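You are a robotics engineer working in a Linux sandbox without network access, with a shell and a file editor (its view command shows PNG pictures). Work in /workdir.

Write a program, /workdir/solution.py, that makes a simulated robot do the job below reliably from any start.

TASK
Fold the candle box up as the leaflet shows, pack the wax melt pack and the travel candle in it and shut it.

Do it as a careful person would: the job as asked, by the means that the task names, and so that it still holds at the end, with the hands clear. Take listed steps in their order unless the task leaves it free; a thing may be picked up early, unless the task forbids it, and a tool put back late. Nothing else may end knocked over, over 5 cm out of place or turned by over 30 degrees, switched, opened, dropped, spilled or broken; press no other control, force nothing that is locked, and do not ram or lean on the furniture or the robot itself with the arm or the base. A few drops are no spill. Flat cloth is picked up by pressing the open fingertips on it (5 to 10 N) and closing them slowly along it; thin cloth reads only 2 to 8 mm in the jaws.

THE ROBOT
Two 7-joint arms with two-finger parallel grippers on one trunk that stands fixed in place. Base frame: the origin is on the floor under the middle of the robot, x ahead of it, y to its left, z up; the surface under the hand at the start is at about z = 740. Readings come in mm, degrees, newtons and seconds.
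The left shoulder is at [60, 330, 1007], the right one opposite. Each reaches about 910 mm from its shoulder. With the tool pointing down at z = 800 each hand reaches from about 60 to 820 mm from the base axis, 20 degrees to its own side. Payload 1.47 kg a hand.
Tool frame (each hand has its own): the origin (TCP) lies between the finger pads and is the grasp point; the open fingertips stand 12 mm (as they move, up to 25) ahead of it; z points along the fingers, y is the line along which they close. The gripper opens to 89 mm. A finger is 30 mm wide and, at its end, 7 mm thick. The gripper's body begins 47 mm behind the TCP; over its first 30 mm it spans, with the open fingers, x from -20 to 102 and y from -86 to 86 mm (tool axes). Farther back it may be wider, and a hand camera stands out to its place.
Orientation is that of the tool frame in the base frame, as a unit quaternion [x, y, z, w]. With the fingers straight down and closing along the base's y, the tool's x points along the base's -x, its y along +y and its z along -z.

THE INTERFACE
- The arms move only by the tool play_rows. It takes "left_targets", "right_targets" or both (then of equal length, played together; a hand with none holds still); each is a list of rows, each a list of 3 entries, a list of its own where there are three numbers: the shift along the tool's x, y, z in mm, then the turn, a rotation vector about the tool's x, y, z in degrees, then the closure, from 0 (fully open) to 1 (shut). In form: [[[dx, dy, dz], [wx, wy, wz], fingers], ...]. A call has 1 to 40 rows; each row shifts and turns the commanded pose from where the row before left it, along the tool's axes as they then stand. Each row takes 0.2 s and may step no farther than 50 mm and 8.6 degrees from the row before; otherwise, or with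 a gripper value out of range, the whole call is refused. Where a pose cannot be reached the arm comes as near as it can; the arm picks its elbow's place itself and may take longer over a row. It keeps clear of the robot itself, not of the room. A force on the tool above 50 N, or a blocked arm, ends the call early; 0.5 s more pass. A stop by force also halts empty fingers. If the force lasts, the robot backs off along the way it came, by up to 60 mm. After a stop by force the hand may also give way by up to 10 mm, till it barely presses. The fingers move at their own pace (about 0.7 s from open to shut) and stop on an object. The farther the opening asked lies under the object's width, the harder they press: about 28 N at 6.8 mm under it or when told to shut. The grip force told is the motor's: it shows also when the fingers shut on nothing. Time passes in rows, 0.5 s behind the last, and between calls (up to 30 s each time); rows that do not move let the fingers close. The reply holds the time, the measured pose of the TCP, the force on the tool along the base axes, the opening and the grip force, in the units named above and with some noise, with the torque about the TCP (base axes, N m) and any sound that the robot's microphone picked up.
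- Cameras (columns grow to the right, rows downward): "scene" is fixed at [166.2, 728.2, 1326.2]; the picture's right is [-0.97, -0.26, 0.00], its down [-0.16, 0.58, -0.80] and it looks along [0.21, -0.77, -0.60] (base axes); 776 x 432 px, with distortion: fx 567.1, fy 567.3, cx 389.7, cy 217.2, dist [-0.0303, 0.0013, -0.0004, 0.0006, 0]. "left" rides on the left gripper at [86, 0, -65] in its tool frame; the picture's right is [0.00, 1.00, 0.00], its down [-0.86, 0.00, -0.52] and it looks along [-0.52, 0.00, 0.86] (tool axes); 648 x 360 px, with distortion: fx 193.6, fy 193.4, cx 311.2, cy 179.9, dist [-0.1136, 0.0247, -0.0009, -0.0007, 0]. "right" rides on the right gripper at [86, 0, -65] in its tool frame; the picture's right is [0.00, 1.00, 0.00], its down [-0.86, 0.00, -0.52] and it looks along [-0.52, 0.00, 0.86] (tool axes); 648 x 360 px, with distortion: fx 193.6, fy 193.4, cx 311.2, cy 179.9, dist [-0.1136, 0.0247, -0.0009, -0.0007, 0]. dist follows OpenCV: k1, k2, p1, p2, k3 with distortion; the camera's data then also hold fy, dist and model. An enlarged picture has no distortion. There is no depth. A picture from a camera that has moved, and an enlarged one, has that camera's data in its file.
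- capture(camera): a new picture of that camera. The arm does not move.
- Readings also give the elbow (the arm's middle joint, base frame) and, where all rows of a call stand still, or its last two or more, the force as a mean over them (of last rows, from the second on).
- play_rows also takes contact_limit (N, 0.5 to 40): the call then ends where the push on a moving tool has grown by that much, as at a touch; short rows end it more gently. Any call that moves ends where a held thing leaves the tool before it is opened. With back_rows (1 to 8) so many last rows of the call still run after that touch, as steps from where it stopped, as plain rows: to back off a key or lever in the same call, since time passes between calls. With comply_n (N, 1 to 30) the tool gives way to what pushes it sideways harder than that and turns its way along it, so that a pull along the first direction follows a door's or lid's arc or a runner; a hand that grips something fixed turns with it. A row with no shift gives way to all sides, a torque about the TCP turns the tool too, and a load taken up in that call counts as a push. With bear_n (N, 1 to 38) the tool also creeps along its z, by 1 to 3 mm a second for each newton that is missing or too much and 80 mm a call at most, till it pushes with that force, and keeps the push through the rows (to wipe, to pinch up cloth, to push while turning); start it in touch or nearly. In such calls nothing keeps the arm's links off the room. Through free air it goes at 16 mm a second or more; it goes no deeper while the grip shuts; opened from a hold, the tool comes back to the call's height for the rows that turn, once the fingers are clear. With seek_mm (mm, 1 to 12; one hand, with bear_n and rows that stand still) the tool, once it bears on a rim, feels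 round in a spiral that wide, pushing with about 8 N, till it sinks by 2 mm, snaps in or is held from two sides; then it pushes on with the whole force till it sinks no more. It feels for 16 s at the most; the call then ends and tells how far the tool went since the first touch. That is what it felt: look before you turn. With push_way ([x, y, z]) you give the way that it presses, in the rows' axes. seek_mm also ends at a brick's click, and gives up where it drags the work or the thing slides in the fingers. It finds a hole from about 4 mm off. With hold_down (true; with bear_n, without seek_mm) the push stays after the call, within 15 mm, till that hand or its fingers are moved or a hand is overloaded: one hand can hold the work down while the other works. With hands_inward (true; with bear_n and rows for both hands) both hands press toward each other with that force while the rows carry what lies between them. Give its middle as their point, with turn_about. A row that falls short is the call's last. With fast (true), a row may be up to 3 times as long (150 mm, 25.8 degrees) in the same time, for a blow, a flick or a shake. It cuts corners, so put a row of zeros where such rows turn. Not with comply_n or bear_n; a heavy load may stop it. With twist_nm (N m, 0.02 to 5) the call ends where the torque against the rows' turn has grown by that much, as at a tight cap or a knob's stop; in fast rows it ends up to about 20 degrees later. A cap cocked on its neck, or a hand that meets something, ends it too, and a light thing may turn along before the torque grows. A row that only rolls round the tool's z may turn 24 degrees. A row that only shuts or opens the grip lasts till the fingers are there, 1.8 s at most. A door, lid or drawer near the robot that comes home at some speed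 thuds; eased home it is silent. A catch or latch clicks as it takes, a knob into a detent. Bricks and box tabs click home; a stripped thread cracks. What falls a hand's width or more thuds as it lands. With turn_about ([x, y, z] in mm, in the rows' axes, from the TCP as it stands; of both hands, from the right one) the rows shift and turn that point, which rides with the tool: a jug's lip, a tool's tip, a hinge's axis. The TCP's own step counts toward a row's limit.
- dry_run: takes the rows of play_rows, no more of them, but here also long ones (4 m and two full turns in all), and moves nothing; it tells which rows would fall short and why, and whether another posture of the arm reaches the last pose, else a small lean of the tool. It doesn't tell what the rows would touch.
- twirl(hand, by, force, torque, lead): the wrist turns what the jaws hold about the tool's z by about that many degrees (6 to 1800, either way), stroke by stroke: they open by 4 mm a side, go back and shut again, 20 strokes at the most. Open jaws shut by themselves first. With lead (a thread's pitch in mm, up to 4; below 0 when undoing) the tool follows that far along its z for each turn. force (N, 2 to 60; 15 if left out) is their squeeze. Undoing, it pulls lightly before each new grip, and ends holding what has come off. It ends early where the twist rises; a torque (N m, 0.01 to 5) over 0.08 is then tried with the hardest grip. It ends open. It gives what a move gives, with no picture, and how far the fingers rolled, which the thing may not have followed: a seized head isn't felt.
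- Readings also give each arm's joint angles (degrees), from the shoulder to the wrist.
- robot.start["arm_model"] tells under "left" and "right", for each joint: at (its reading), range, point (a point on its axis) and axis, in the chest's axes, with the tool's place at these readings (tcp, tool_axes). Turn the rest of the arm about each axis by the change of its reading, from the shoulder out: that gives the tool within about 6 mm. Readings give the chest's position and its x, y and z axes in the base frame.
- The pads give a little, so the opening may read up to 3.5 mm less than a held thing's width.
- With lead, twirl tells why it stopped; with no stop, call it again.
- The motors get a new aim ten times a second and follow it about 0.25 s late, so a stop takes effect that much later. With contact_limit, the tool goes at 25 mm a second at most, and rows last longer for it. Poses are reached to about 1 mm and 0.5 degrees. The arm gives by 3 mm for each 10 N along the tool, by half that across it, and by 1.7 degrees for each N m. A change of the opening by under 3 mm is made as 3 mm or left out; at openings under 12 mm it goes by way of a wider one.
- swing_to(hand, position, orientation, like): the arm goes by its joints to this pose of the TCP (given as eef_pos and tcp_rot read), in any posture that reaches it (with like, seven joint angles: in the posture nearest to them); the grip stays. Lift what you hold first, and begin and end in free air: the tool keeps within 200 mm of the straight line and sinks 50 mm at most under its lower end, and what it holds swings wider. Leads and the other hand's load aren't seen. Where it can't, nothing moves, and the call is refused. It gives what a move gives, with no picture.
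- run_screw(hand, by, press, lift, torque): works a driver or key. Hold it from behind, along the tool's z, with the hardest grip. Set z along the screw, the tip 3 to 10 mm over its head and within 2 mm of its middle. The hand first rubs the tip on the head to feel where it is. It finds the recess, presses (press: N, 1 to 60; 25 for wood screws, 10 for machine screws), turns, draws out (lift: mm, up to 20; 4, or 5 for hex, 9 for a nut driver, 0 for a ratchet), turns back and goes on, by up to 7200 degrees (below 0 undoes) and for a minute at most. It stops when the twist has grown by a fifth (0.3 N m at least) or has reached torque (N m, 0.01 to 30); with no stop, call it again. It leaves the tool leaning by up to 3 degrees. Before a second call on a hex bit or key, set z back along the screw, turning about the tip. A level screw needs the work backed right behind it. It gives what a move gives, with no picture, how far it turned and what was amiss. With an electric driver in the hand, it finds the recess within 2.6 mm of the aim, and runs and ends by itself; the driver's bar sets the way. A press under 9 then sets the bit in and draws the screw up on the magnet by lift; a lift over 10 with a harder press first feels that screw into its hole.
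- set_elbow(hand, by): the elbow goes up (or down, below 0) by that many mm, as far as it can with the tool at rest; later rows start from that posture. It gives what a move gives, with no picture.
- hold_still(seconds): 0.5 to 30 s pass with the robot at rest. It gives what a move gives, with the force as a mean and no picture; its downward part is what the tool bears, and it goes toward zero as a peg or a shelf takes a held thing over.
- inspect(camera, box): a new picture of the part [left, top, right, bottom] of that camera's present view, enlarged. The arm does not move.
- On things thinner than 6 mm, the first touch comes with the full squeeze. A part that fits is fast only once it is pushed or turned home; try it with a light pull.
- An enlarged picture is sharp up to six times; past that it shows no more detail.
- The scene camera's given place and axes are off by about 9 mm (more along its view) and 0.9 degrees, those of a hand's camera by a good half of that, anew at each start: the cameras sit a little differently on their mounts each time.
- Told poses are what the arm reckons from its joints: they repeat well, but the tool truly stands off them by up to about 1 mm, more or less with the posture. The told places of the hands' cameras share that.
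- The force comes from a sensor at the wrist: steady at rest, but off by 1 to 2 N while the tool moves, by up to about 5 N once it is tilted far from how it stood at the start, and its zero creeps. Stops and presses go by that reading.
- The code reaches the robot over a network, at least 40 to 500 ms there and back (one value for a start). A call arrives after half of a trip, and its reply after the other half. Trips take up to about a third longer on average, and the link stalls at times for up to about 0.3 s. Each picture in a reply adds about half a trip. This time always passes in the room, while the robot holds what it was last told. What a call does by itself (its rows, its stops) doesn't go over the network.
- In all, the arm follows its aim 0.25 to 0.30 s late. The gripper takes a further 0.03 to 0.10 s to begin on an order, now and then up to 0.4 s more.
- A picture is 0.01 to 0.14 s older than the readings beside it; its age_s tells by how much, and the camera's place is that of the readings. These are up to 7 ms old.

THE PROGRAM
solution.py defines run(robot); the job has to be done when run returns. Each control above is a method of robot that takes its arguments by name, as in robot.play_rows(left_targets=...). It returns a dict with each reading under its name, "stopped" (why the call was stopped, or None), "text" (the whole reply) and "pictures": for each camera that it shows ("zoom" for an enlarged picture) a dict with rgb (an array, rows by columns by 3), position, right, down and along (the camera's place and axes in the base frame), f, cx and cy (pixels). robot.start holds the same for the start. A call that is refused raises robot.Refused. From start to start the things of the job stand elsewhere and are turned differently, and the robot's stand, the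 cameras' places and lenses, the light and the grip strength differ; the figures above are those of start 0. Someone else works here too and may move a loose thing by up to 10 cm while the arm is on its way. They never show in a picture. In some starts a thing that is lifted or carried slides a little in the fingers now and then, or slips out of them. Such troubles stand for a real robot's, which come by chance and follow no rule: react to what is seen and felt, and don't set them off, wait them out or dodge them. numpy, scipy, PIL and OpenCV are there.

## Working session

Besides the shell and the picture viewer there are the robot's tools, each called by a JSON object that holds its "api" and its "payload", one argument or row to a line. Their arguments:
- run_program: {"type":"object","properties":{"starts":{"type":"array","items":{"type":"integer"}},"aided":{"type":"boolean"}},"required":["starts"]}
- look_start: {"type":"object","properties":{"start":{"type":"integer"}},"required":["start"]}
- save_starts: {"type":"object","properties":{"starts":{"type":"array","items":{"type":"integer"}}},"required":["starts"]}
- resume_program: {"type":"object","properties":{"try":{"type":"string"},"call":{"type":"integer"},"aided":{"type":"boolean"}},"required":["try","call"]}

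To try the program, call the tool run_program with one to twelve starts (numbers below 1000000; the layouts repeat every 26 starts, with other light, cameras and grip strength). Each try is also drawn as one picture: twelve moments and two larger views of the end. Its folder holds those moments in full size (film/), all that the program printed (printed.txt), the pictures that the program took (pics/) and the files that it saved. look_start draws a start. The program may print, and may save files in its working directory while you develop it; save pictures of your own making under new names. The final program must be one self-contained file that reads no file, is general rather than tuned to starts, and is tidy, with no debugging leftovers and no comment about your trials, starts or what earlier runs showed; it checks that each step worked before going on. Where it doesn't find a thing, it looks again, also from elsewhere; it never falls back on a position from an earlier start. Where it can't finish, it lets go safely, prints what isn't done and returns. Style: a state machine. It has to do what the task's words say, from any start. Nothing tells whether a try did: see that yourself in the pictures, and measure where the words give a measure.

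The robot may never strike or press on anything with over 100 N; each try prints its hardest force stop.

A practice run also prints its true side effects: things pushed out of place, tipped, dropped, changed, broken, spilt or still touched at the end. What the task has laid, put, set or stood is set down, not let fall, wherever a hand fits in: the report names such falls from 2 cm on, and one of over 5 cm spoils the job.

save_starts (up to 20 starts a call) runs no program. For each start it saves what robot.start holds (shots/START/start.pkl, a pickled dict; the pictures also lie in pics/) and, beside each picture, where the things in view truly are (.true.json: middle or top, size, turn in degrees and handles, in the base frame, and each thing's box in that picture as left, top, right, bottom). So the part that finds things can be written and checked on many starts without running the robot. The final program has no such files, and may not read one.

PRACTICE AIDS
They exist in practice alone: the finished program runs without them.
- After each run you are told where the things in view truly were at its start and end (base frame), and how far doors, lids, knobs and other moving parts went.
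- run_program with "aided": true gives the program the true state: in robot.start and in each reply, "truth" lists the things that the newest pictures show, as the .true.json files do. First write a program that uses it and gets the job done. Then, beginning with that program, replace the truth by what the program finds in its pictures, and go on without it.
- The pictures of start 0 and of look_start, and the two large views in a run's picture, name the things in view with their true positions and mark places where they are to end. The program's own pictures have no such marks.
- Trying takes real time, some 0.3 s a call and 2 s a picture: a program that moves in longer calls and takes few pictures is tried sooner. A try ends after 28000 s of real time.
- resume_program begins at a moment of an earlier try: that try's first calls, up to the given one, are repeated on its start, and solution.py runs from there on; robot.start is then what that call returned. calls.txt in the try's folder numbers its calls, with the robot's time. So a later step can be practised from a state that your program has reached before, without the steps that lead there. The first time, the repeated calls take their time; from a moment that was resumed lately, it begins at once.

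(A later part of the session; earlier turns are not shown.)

View /tmp/sheet.png

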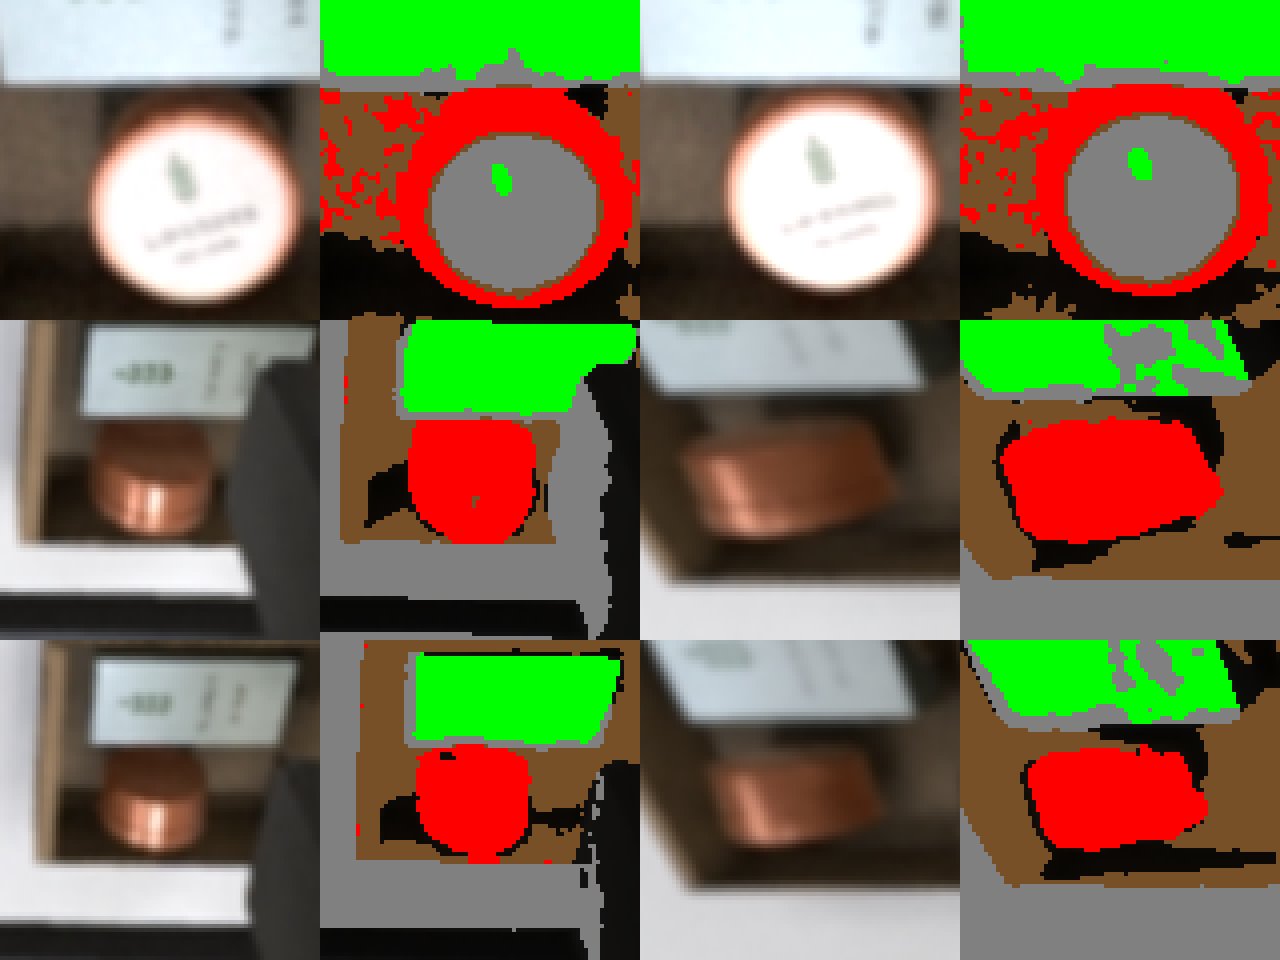

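```bash
cd /workdir && ls && ls dev && wc -l src/* solution.py
```

```text
__pycache__
dev
pics
runs
shots
solution.py
src
start0
__pycache__
allfake.sh
armfit.py
brief.sh
cam.py
cl.sh
clear.py
configs.pkl
core.py
dbg.py
ed.py
ev.py
exp_at.py
exp_draw.py
exp_fan.py
exp_lift.py
exp_peel.py
exp_peel2.py
exp_side.py
final077.py
final083.py
gap.py
good075
items.py
itemstats.py
last.sh
lib.py
lid.py
lidev.py
lv.py
p1_before_075.py
p1_before_075b.py
p3_before_072.py
p3_before_075.py
part.sh
plan.py
probe_fit.py
probe_fit2.py
probes.pkl
rep.py
replay.py
sheet.py
shut.py
some.sh
startkeys.json
top.py
trace.py
trueposes.pkl
v.py
     6 src/build.sh
   157 src/dev_tail.py
    94 src/fake.py
   497 src/p1_base.py
   402 src/p2_vision.py
   948 src/p3_job.py
  1847 solution.py
  3951 total
```

```bash
cd /workdir && cat src/p2_vision.py
```

```text
# ---------------------------------------------------------------------------- the things' shapes

HALF = 1.3                      # half the card's thickness; hinges lie this high
FLOOR_X, FLOOR_Y = 69.0, 64.0   # hinge lines round the floor
EAR_Y = 60.7
SIDE, WALL, WALL_TOP = 39.5, 39.0, 7.0
LID_X, LID, FLAP = 64.4, 118.0, 30.0
FRONT_MIDDLE = -60.5            # middle of the doubled front wall

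Panel = namedtuple("Panel", "name parent hinge outward outline")


def symmetric(*half):
    return [*half, *((-x, y) for x, y in reversed(half))]


def box_panels():
    """The flat blank's convex panels, parents first; each folds upward about its hinge."""
    panels = [
        Panel("floor", None, None, None, symmetric((69, -64), (69, 64))),
        Panel("front", "floor", (0, -64), -Y, symmetric((70.5, -103), (70.5, -64))),
        Panel("top", "front", (0, -103), -Y, symmetric((66, -110), (66, -103))),
        Panel("inner", "top", (0, -110), -Y, symmetric((63, -148), (66, -110))),
        Panel("back", "floor", (0, 64), Y, symmetric((70.5, 64), (70.5, 103))),
        Panel("lid", "back", (0, 103), Y, symmetric((64.4, 103), (64.4, 221))),
        Panel("flap", "lid", (0, 221), Y, symmetric((58.5, 221), (58.5, 236), (47.5, 251)))]
    wing = [(0, 6), (5, 8), (12, 12), (19, 20), (26, 30), (31, 40), (31, 98), (0, 109)]
    for side, s in (("near", 1), ("far", -1)):
        def flipped(*points):
            return [(s * x, y) for x, y in points]
        panels += [
            Panel(side, "floor", (s * 69, 0), s * X,
                  flipped((69, -60.7), (108.5, -60.7), (108.5, 60.7), (69, 60.7))),
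            Panel(side + " front ear", side, (0, -60.7), -Y,
                  flipped((71.5, -60.7), (71.5, -111), (96.5, -111), (106.5, -92), (106.5, -60.7))),
            Panel(side + " back ear", side, (0, 60.7), Y,
                  flipped((71.5, 60.7), (71.5, 107), (97.5, 107), (106.5, 89), (106.5, 60.7))),
            Panel(side + " wing", "lid", (s * 64.4, 0), s * X,
                  flipped(*((64.4 + depth, 103 + along) for depth, along in wing))),
            Panel(side + " tab", "inner", None, None,
                  flipped((19.5, -148), (19.5, -151.3), (56, -151.3), (56, -148)))]
    return panels


def prism(outline, height):
    return np.array([(x, y, z) for z in (0, height) for x, y in outline], float)


PANELS = box_panels()
SLABS = [prism(panel.outline, 2 * HALF) for panel in PANELS]
HINGES = [panel.name for panel in PANELS if panel.hinge is not None]


def box_axes(box):
    """The box frame's axes; they are left-handed when the lid lies to the robot's left."""
    return turn(UP, box["yaw"]) * (box["mirror"], 1, 1)


def box_solids(box):
    """The panels' corners in the base frame.

    box holds x, y, yaw, mirror, each hinge's angle, how far the floor has risen about the near
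    side's hinge, and its pitch about the blank's front end.
    """
    spin, shift = box_axes(box), vec(box["x"], box["y"], TABLE)
    for pivot, tilt in ((-150 * Y, turn(X, box["pitch"])), (vec(FLOOR_X, 0, HALF), turn(Y, box["rise"]))):
        spin, shift = spin @ tilt, shift + spin @ (pivot - tilt @ pivot)
    placed, solids = {None: (spin, shift)}, []
    for panel, slab in zip(PANELS, SLABS):
        spin, shift = placed[panel.parent]
        if panel.hinge is not None:
            angle = box[panel.name] + box["rise"] * (panel.name == "near")
            hinge = vec(*panel.hinge, HALF)
            fold = turn((panel.outward[1], -panel.outward[0], 0), angle)
            spin, shift = spin @ fold, shift + spin @ (hinge - fold @ hinge)
        placed[panel.name] = spin, shift
        solids.append(slab @ spin.T + shift)
    return solids


def rings(*sizes):
    """Level circles, each given by its radius and height."""
    return np.array([(radius * cosd(angle), radius * sind(angle), height)
                     for radius, height in sizes for angle in range(0, 360, 20)])


# label: the part of the top that is not of the item's colour; slot: its place in the box frame;
# camera: where the hand's camera points there.
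Item = namedtuple("Item", "name colour shape label width slot camera")
WAX = Item("wax melt pack", "mint", prism(symmetric((25, -46), (25, 46)), 24), None, 50, (-24, 5), -90)
CANDLE = Item("travel candle", "copper", rings((25, 0), (27, 23), (25.5, 28)), rings((23, 28)), 54, (33, 5), 180)


def wall_form(front, top, inner, sides, ears):
    return {"front": front, "top": top, "inner": inner, "near": sides, "far": sides,
            "near front ear": ears, "far front ear": ears}


def lid_form(back, lid, wings, flap):
    return {"back": back, "lid": lid, "near wing": wings, "far wing": wings, "flap": flap}


# How the front wall may be found while it is being folded, and the lid while it is being shut.
WALL_FLAT, WALL_RAISED = wall_form(2, 0, 0, 76, 83), wall_form(48, 5, 5, 76, 83)
WALL_CURLED, WALL_LOCKED = wall_form(52, 34, 69, 76, 83), wall_form(89, 84, 96, 88, 90)
SPRUNG_OPEN, WINGS_IN = lid_form(50, 35, 55, 54), lid_form(90, 70, 86, 54)
FLAP_OUTSIDE, FLAP_IN = lid_form(87, 81, 86, 52), lid_form(87, 89, 86, 89)


# ---------------------------------------------------------------------------- seeing

CANVAS = (820, 440)
CELL = 4.0
PLAN = np.stack(np.meshgrid(np.arange(100, 820, CELL), np.arange(-560, 640, CELL), [TABLE],
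                            indexing="ij"), -1)[:, :, 0]


class Camera:
    """A hand camera: its lens, the table's colour in it and how it truly sits on its mount."""

    def __init__(self, picture):
        self.focal, self.centre = picture["f"], (vec(*CANVAS) - 1) / 2
        lens = np.array([[picture["f"], 0, picture["cx"]],
                         [0, picture.get("fy", picture["f"]), picture["cy"]], [0, 0, 1]])
        ideal = np.array([[self.focal, 0, self.centre[0]], [0, self.focal, self.centre[1]], [0, 0, 1]])
        self.maps = cv2.initUndistortRectifyMap(lens, np.array(picture.get("dist", np.zeros(5))), None,
                                                ideal, CANVAS, cv2.CV_32FC1)
        self.error = np.zeros(6)
        self.white = None


class View:
    """A picture without distortion, its colours told apart relative to the table's."""

    def __init__(self, camera, picture, solids):
        self.camera = camera
        self.position = np.array(picture["position"], float)
        self.axes = np.array([picture[key] for key in ("right", "down", "along")], float)
        raw = np.asarray(picture["rgb"], np.float32)
        rgb = cv2.remap(cv2.GaussianBlur(raw, (0, 0), 0.7), *camera.maps, cv2.INTER_LINEAR)
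        inside = cv2.remap(np.ones(raw.shape[:2], np.float32), *camera.maps, cv2.INTER_LINEAR) > 0.99
        in_front = [solid for solid in solids if self.local(solid)[:, 2].min() > 10]
        self.seen = inside & (self.draw(in_front) == 0)
        if camera.white is None:
            table = self.sample(rgb * self.seen[..., None], PLAN[55:115, 75:225]).reshape(-1, 3)
            pale = table.min(axis=1)
            camera.white = np.median(table[pale >= np.percentile(pale[pale > 0], 60)], axis=0) + 2
        self.rgb = (rgb + 2) / camera.white
        red, self.light, blue = np.log(self.rgb).transpose(2, 0, 1)
        ruddy, warm = red - self.light, self.light - blue
        brown = ruddy > 0.07 - 0.028 * self.light
        self.card = self.seen & brown & (warm < 0.55) & (ruddy < 0.32) & (self.light > -1.9)
        self.bare = self.seen & ~brown & (self.light > -1.3)
        self.cloth = (warm > 0.5) | (ruddy < -0.13)
        green = cv2.GaussianBlur(warm / 2 - ruddy, (0, 0), 1.0)
        off_cloth = cv2.blur(np.float32(self.cloth), (11, 11)) < 0.25
        self.colours = {"mint": (green > 0.035) & off_cloth & (self.light > -1.3),
                        "copper": (ruddy > np.maximum(0.11, 0.85 * warm + 0.02)) & (warm > 0.04) & (self.light > -1.8)}

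    def local(self, points):
        local = (points - self.position) @ self.axes.T
        error = self.camera.error
        return local @ cv2.Rodrigues(np.radians(error[3:]))[0].T + error[:3]

    def project(self, points):
        local = self.local(points)
        return local[..., :2] / np.maximum(local[..., 2:], 10) * self.camera.focal + self.camera.centre

    def sample(self, image, points):
        return self.lookup(image, self.project(points))

    @staticmethod
    def lookup(image, pixels):
        return cv2.remap(image.astype(np.float32, copy=False), pixels.astype(np.float32), None,
                         cv2.INTER_LINEAR)

    def draw(self, solids):
        """The mask that convex solids cover."""
        mask = np.zeros(CANVAS[::-1], np.uint8)
        for solid in solids:
            corners = np.round(np.clip(self.project(solid), -4000, 4000) * 8).astype(np.int32)
            cv2.fillConvexPoly(mask, cv2.convexHull(corners), 1, shift=3)
        return mask

    def outline(self, solids):
        """Points on the solids' common silhouette: two corners, the share between, the normal.

        The normal is the unit of later measures: a pixel long, or a millimetre where that is more.
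        """
        rows, first = [], 0
        for solid in solids:
            pixels, depths = self.project(solid), self.local(solid)[:, 2]
            if depths.min() > 15:
                hull = cv2.convexHull(pixels.astype(np.float32), returnPoints=False).ravel()
                for a, b in zip(hull, np.roll(hull, -1)):
                    edge = pixels[b] - pixels[a]
                    length = np.linalg.norm(edge)
                    count = int(min(length, np.linalg.norm(solid[b] - solid[a])) / 3)
                    for share in (np.arange(count) + 0.5) / max(count, 1):
                        size = max(1, self.camera.focal * ((1 - share) / depths[a] + share / depths[b]))
                        rows.append((first + a, first + b, share, *(size / length * vec(edge[1], -edge[0]))))
            first += len(solid)
        rows = np.array(rows).reshape(-1, 5)
        if len(rows):
            beyond = self.trace(np.vstack(solids), rows) + 2 * rows[:, 3:]
            rows = rows[self.lookup(self.draw(solids), beyond[None])[0] < 0.2]
        return rows

    def trace(self, corners, rows):
        pixels = self.project(corners)
        a, b = pixels[rows[:, 0].astype(int)], pixels[rows[:, 1].astype(int)]
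        return a + rows[:, 2:3] * (b - a)

    def edges(self, pixels, normals, span):
        """How far along each normal the card ends (nan if it doesn't), and where that can be told."""
        reach = np.arange(-span, span + 0.1, 0.5)
        lines = pixels[:, None] + reach[:, None] * normals[:, None]
        card, bare = self.lookup(self.card, lines), self.lookup(self.bare, lines)
        drop = cv2.blur(card[:, :-1] * bare[:, 1:], (3, 1))
        middle = reach[np.argmax(drop * (1 - 0.01 * np.abs(reach[1:])), axis=1)] + 0.25
        close = pixels[:, None] + (middle[:, None] + np.arange(-3, 3.1, 0.5))[..., None] * normals[:, None]
        tint = self.lookup(self.rgb[..., 0] - self.rgb[..., 1], close)
        inner, outer = tint[:, :2].mean(axis=1), tint[:, -2:].mean(axis=1)
        share = np.clip((tint - outer[:, None]) / np.maximum(inner - outer, 1e-3)[:, None], 0, 1)
        offset = middle - 3.25 + 0.5 * share.sum(axis=1)
        clean = ((drop.max(axis=1) > 0.1) & (inner - outer > 0.012)
                 & (self.lookup(self.bare, close[:, -3:]).min(axis=1) > 0.5))
        telling = (card + bare)[:, np.abs(reach) <= 3].min(axis=1) > 0.5
        return np.where(clean, offset, np.nan), telling


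def climb(score, guess, steps, rounds):
    """Pattern search over the entries named in steps, halving them after each round."""
    best, top = dict(guess), score(guess)
    for scale in 0.5 ** np.arange(rounds):
        for _ in range(6):
            before = top
            for key, sign in product(steps, (1, -1)):
                trial = {**best, key: best[key] + sign * scale * steps[key]}
                value = score(trial)
                if value > top:
                    best, top = trial, value
            if top == before:
                break
    return best, top


def find_blank(views):
    """The flat blank's rough x, y and yaw anywhere on the table, and how well it matches."""
    evidence = sum(view.sample(view.card.astype(int) - view.bare, PLAN) for view in views) / len(views)
    evidence = np.pad(evidence, 70).astype(np.float32)
    best = (-np.inf, 0, 0, 0)
    for yaw in range(0, 360, 4):
        shape = np.zeros((141, 141), np.uint8)
        for slab in SLABS:
            corners = (slab @ turn(UP, yaw).T)[:, 1::-1] / CELL + 70
            cv2.fillConvexPoly(shape, cv2.convexHull(np.round(corners * 8).astype(np.int32)), 1, shift=3)
        template = 2.0 * shape - cv2.dilate(shape, np.ones((9, 9), np.uint8))
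        match = cv2.matchTemplate(evidence, template.astype(np.float32), cv2.TM_CCORR)
        cell = np.unravel_index(match.argmax(), match.shape)
        best = max(best, (match[cell] / np.abs(template).sum(), *PLAN[cell][:2], yaw))
    return best


def match_box(views, box, steps):
    """Coarse fit: lays the box over as much card and as little bare table as it can."""
    evidence = [view.card.astype(np.float32) - view.bare for view in views]

    def score(trial):
        solids = box_solids(trial)
        return sum(cv2.mean(image * view.draw(solids))[0] for view, image in zip(views, evidence))
    return climb(score, box, steps, 4)[0]


Fit = namedtuple("Fit", "box agreement doubt")


def fit_box(views, box, spread, cameras=(), spans=(9, 6, 4, 3, 3)):
    """Fine fit of the box's silhouette to the card's edges.

    spread gives the entries that may change, each with its prior deviation. The mounts of the
    cameras named are fitted along with them. The result tells the share of each view's
    silhouette that lies on an edge, and each entry's remaining deviation.
    """
    keys, prior, box = list(spread), box, dict(box)
    deviation = np.r_[[spread[key] for key in keys], np.tile([5, 5, 5, 0.6, 0.6, 0.6], len(cameras))]
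    for span in spans:
        solids = box_solids(box)
        corners = np.vstack(solids)
        nudged = [np.vstack(box_solids({**box, key: box[key] + 0.1})) for key in keys]
        normal_matrix = np.diag(deviation ** -2.0)
        pull = np.concatenate([[prior[key] - box[key] for key in keys],
                               *(-camera.error for camera in cameras)]) / deviation ** 2
        agreement = []
        for view in views:
            rows = view.outline(solids)
            if len(rows) < 10:
                continue
            pixels, normals = view.trace(corners, rows), rows[:, 3:]
            moved = [view.trace(other, rows) for other in nudged]
            for camera, i in product(cameras, range(6)):
                camera.error[i] += 0.1
                moved.append(view.trace(corners, rows))
                camera.error[i] -= 0.1
            slopes = (((np.array(moved) - pixels) * normals).sum(axis=2) / (normals ** 2).sum(axis=1)).T / 0.1
            offsets, telling = view.edges(pixels, normals, span)
            found = np.isfinite(offsets)
            offsets = np.where(found, offsets, 0)
            weights = found / (1 + (offsets / (span / 3.5)) ** 2) ** 2 / 1.5 ** 2
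            normal_matrix += slopes.T @ (slopes * weights[:, None])
            pull += slopes.T @ (weights * offsets)
            agreement.append(((found & telling & (np.abs(offsets) < 1.8)).sum(), telling.sum()))
        covariance = np.linalg.inv(normal_matrix)
        change = covariance @ pull
        for key, value in zip(keys, change):
            box[key] += value
        for camera, value in zip(cameras, change[len(keys):].reshape(-1, 6)):
            camera.error += value
    return Fit(box, np.array(agreement).reshape(-1, 2), dict(zip(keys, np.sqrt(np.diag(covariance)))))


def placed(shape, place):
    return shape @ turn(UP, place["yaw"]).T + (place["x"], place["y"], place["z"])


def find_item(item, views, region, base=TABLE):
    """The item's x, y and yaw within a region of the plan, or None if it isn't to be seen there."""
    masks = [view.colours[item.colour] & view.seen for view in views]
    known = [mask | view.card | (view.seen & (view.light > -1.1)) for view, mask in zip(views, masks)]
    halfway = PLAN + UP * (base - TABLE + item.shape[:, 2].mean())
    plan = sum(view.sample(mask, halfway) for view, mask in zip(views, masks))
    density = (cv2.GaussianBlur(plan, (0, 0), 5) - cv2.GaussianBlur(plan, (0, 0), 12)) * region

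    def overlap(place):
        both = either = 0
        solid = placed(item.shape, place)
        for view, coloured, telling in zip(views, masks, known):
            inner = view.draw([solid]) > 0
            outer = view.draw([1.8 * solid - 0.8 * solid.mean(axis=0)]) > 0
            if item.label is not None:
                inner &= view.draw([placed(item.label, place)]) == 0
            both += np.count_nonzero(inner & coloured)
            either += np.count_nonzero((inner & telling) | (outer & coloured))
        return both / (either + 30)

    if item is CANDLE:
        steps, offsets = {"x": 6, "y": 6}, list(product(range(-27, 28, 9), range(-27, 28, 9), [0]))
    else:
        steps, offsets = {"x": 12, "y": 12, "yaw": 12}, list(product([0], [0], range(0, 180, 20)))
    best, top = None, 0.45
    for _ in range(6):
        cell = np.unravel_index(density.argmax(), density.shape)
        if density[cell] < 0.02:
            break
        cv2.circle(density, (int(cell[1]), int(cell[0])), 15, 0, cv2.FILLED)
        x, y, _ = PLAN[cell]
        seeds = [{"x": x + dx, "y": y + dy, "z": base, "yaw": yaw} for dx, dy, yaw in offsets]
        place, value = climb(overlap, max(seeds, key=overlap), steps, 5)
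        corners = placed(item.shape, place)[None]
        if value > top and max(view.sample(view.seen, corners).mean() for view in views) > 0.8:
            best, top = place, value
    return best


def cloth_plan(views):
    """The cells of the plan that most views show under cloth."""
    votes = sum(view.sample(view.cloth & view.seen, PLAN) for view in views)
    voters = sum(view.sample(view.seen & (view.light > -1.3), PLAN) for view in views)
    return votes > 0.6 * voters + 0.1


def work_area(views, box):
    """The x of the table's front edge, and the y of the cloths on both sides of the blank."""
    middle = np.abs(PLAN[0, :, 1] - box["y"]) < 250
    steps = 0
    for view in views:
        light = view.sample(view.light, PLAN)
        seen = cv2.erode(view.sample(view.seen & ~view.card, PLAN), np.ones((5, 5))) > 0.99
        steps = steps + (np.clip(light[2:] - light[:-2], -0.3, 0.3) * (seen[2:] & seen[:-2]))[:, middle]
    ahead = PLAN[1:-1, 0, 0]
    edge = ahead[np.argmax(steps.sum(axis=1) * (ahead < box["x"]))]
    band = (PLAN[:, 0, 0] > edge + 20) & (PLAN[:, 0, 0] < edge + 220)
    taken = PLAN[0, cloth_plan(views)[band].sum(axis=0) >= 4, 1]
    right = max(taken[taken < box["y"] - 100], default=box["y"] - 320)
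    left = min(taken[taken > box["y"] + 100], default=box["y"] + 320)
    return edge, right, left


def find_snag(views, box):
    """Where to pinch a cloth that lies on the blank's end; None if the blank is free."""
    card = np.zeros(PLAN.shape[:2], np.uint8)
    for solid in box_solids(box):
        cells = np.round((solid - PLAN[0, 0])[:, 1::-1] / CELL).astype(np.int32)
        cv2.fillConvexPoly(card, cv2.convexHull(cells), 1)
    cloth = np.uint8(cloth_plan(views))
    solid = CELL * cv2.distanceTransform(cloth, cv2.DIST_L2, 5) >= 12
    distance = CELL * (cv2.distanceTransform(1 - card, cv2.DIST_L2, 5) - cv2.distanceTransform(card, cv2.DIST_L2, 5))
    if not solid.any() or distance[solid].min() > 18:
        return None
    return PLAN[solid & (distance < distance[solid].min() + 5)].mean(axis=0)
```

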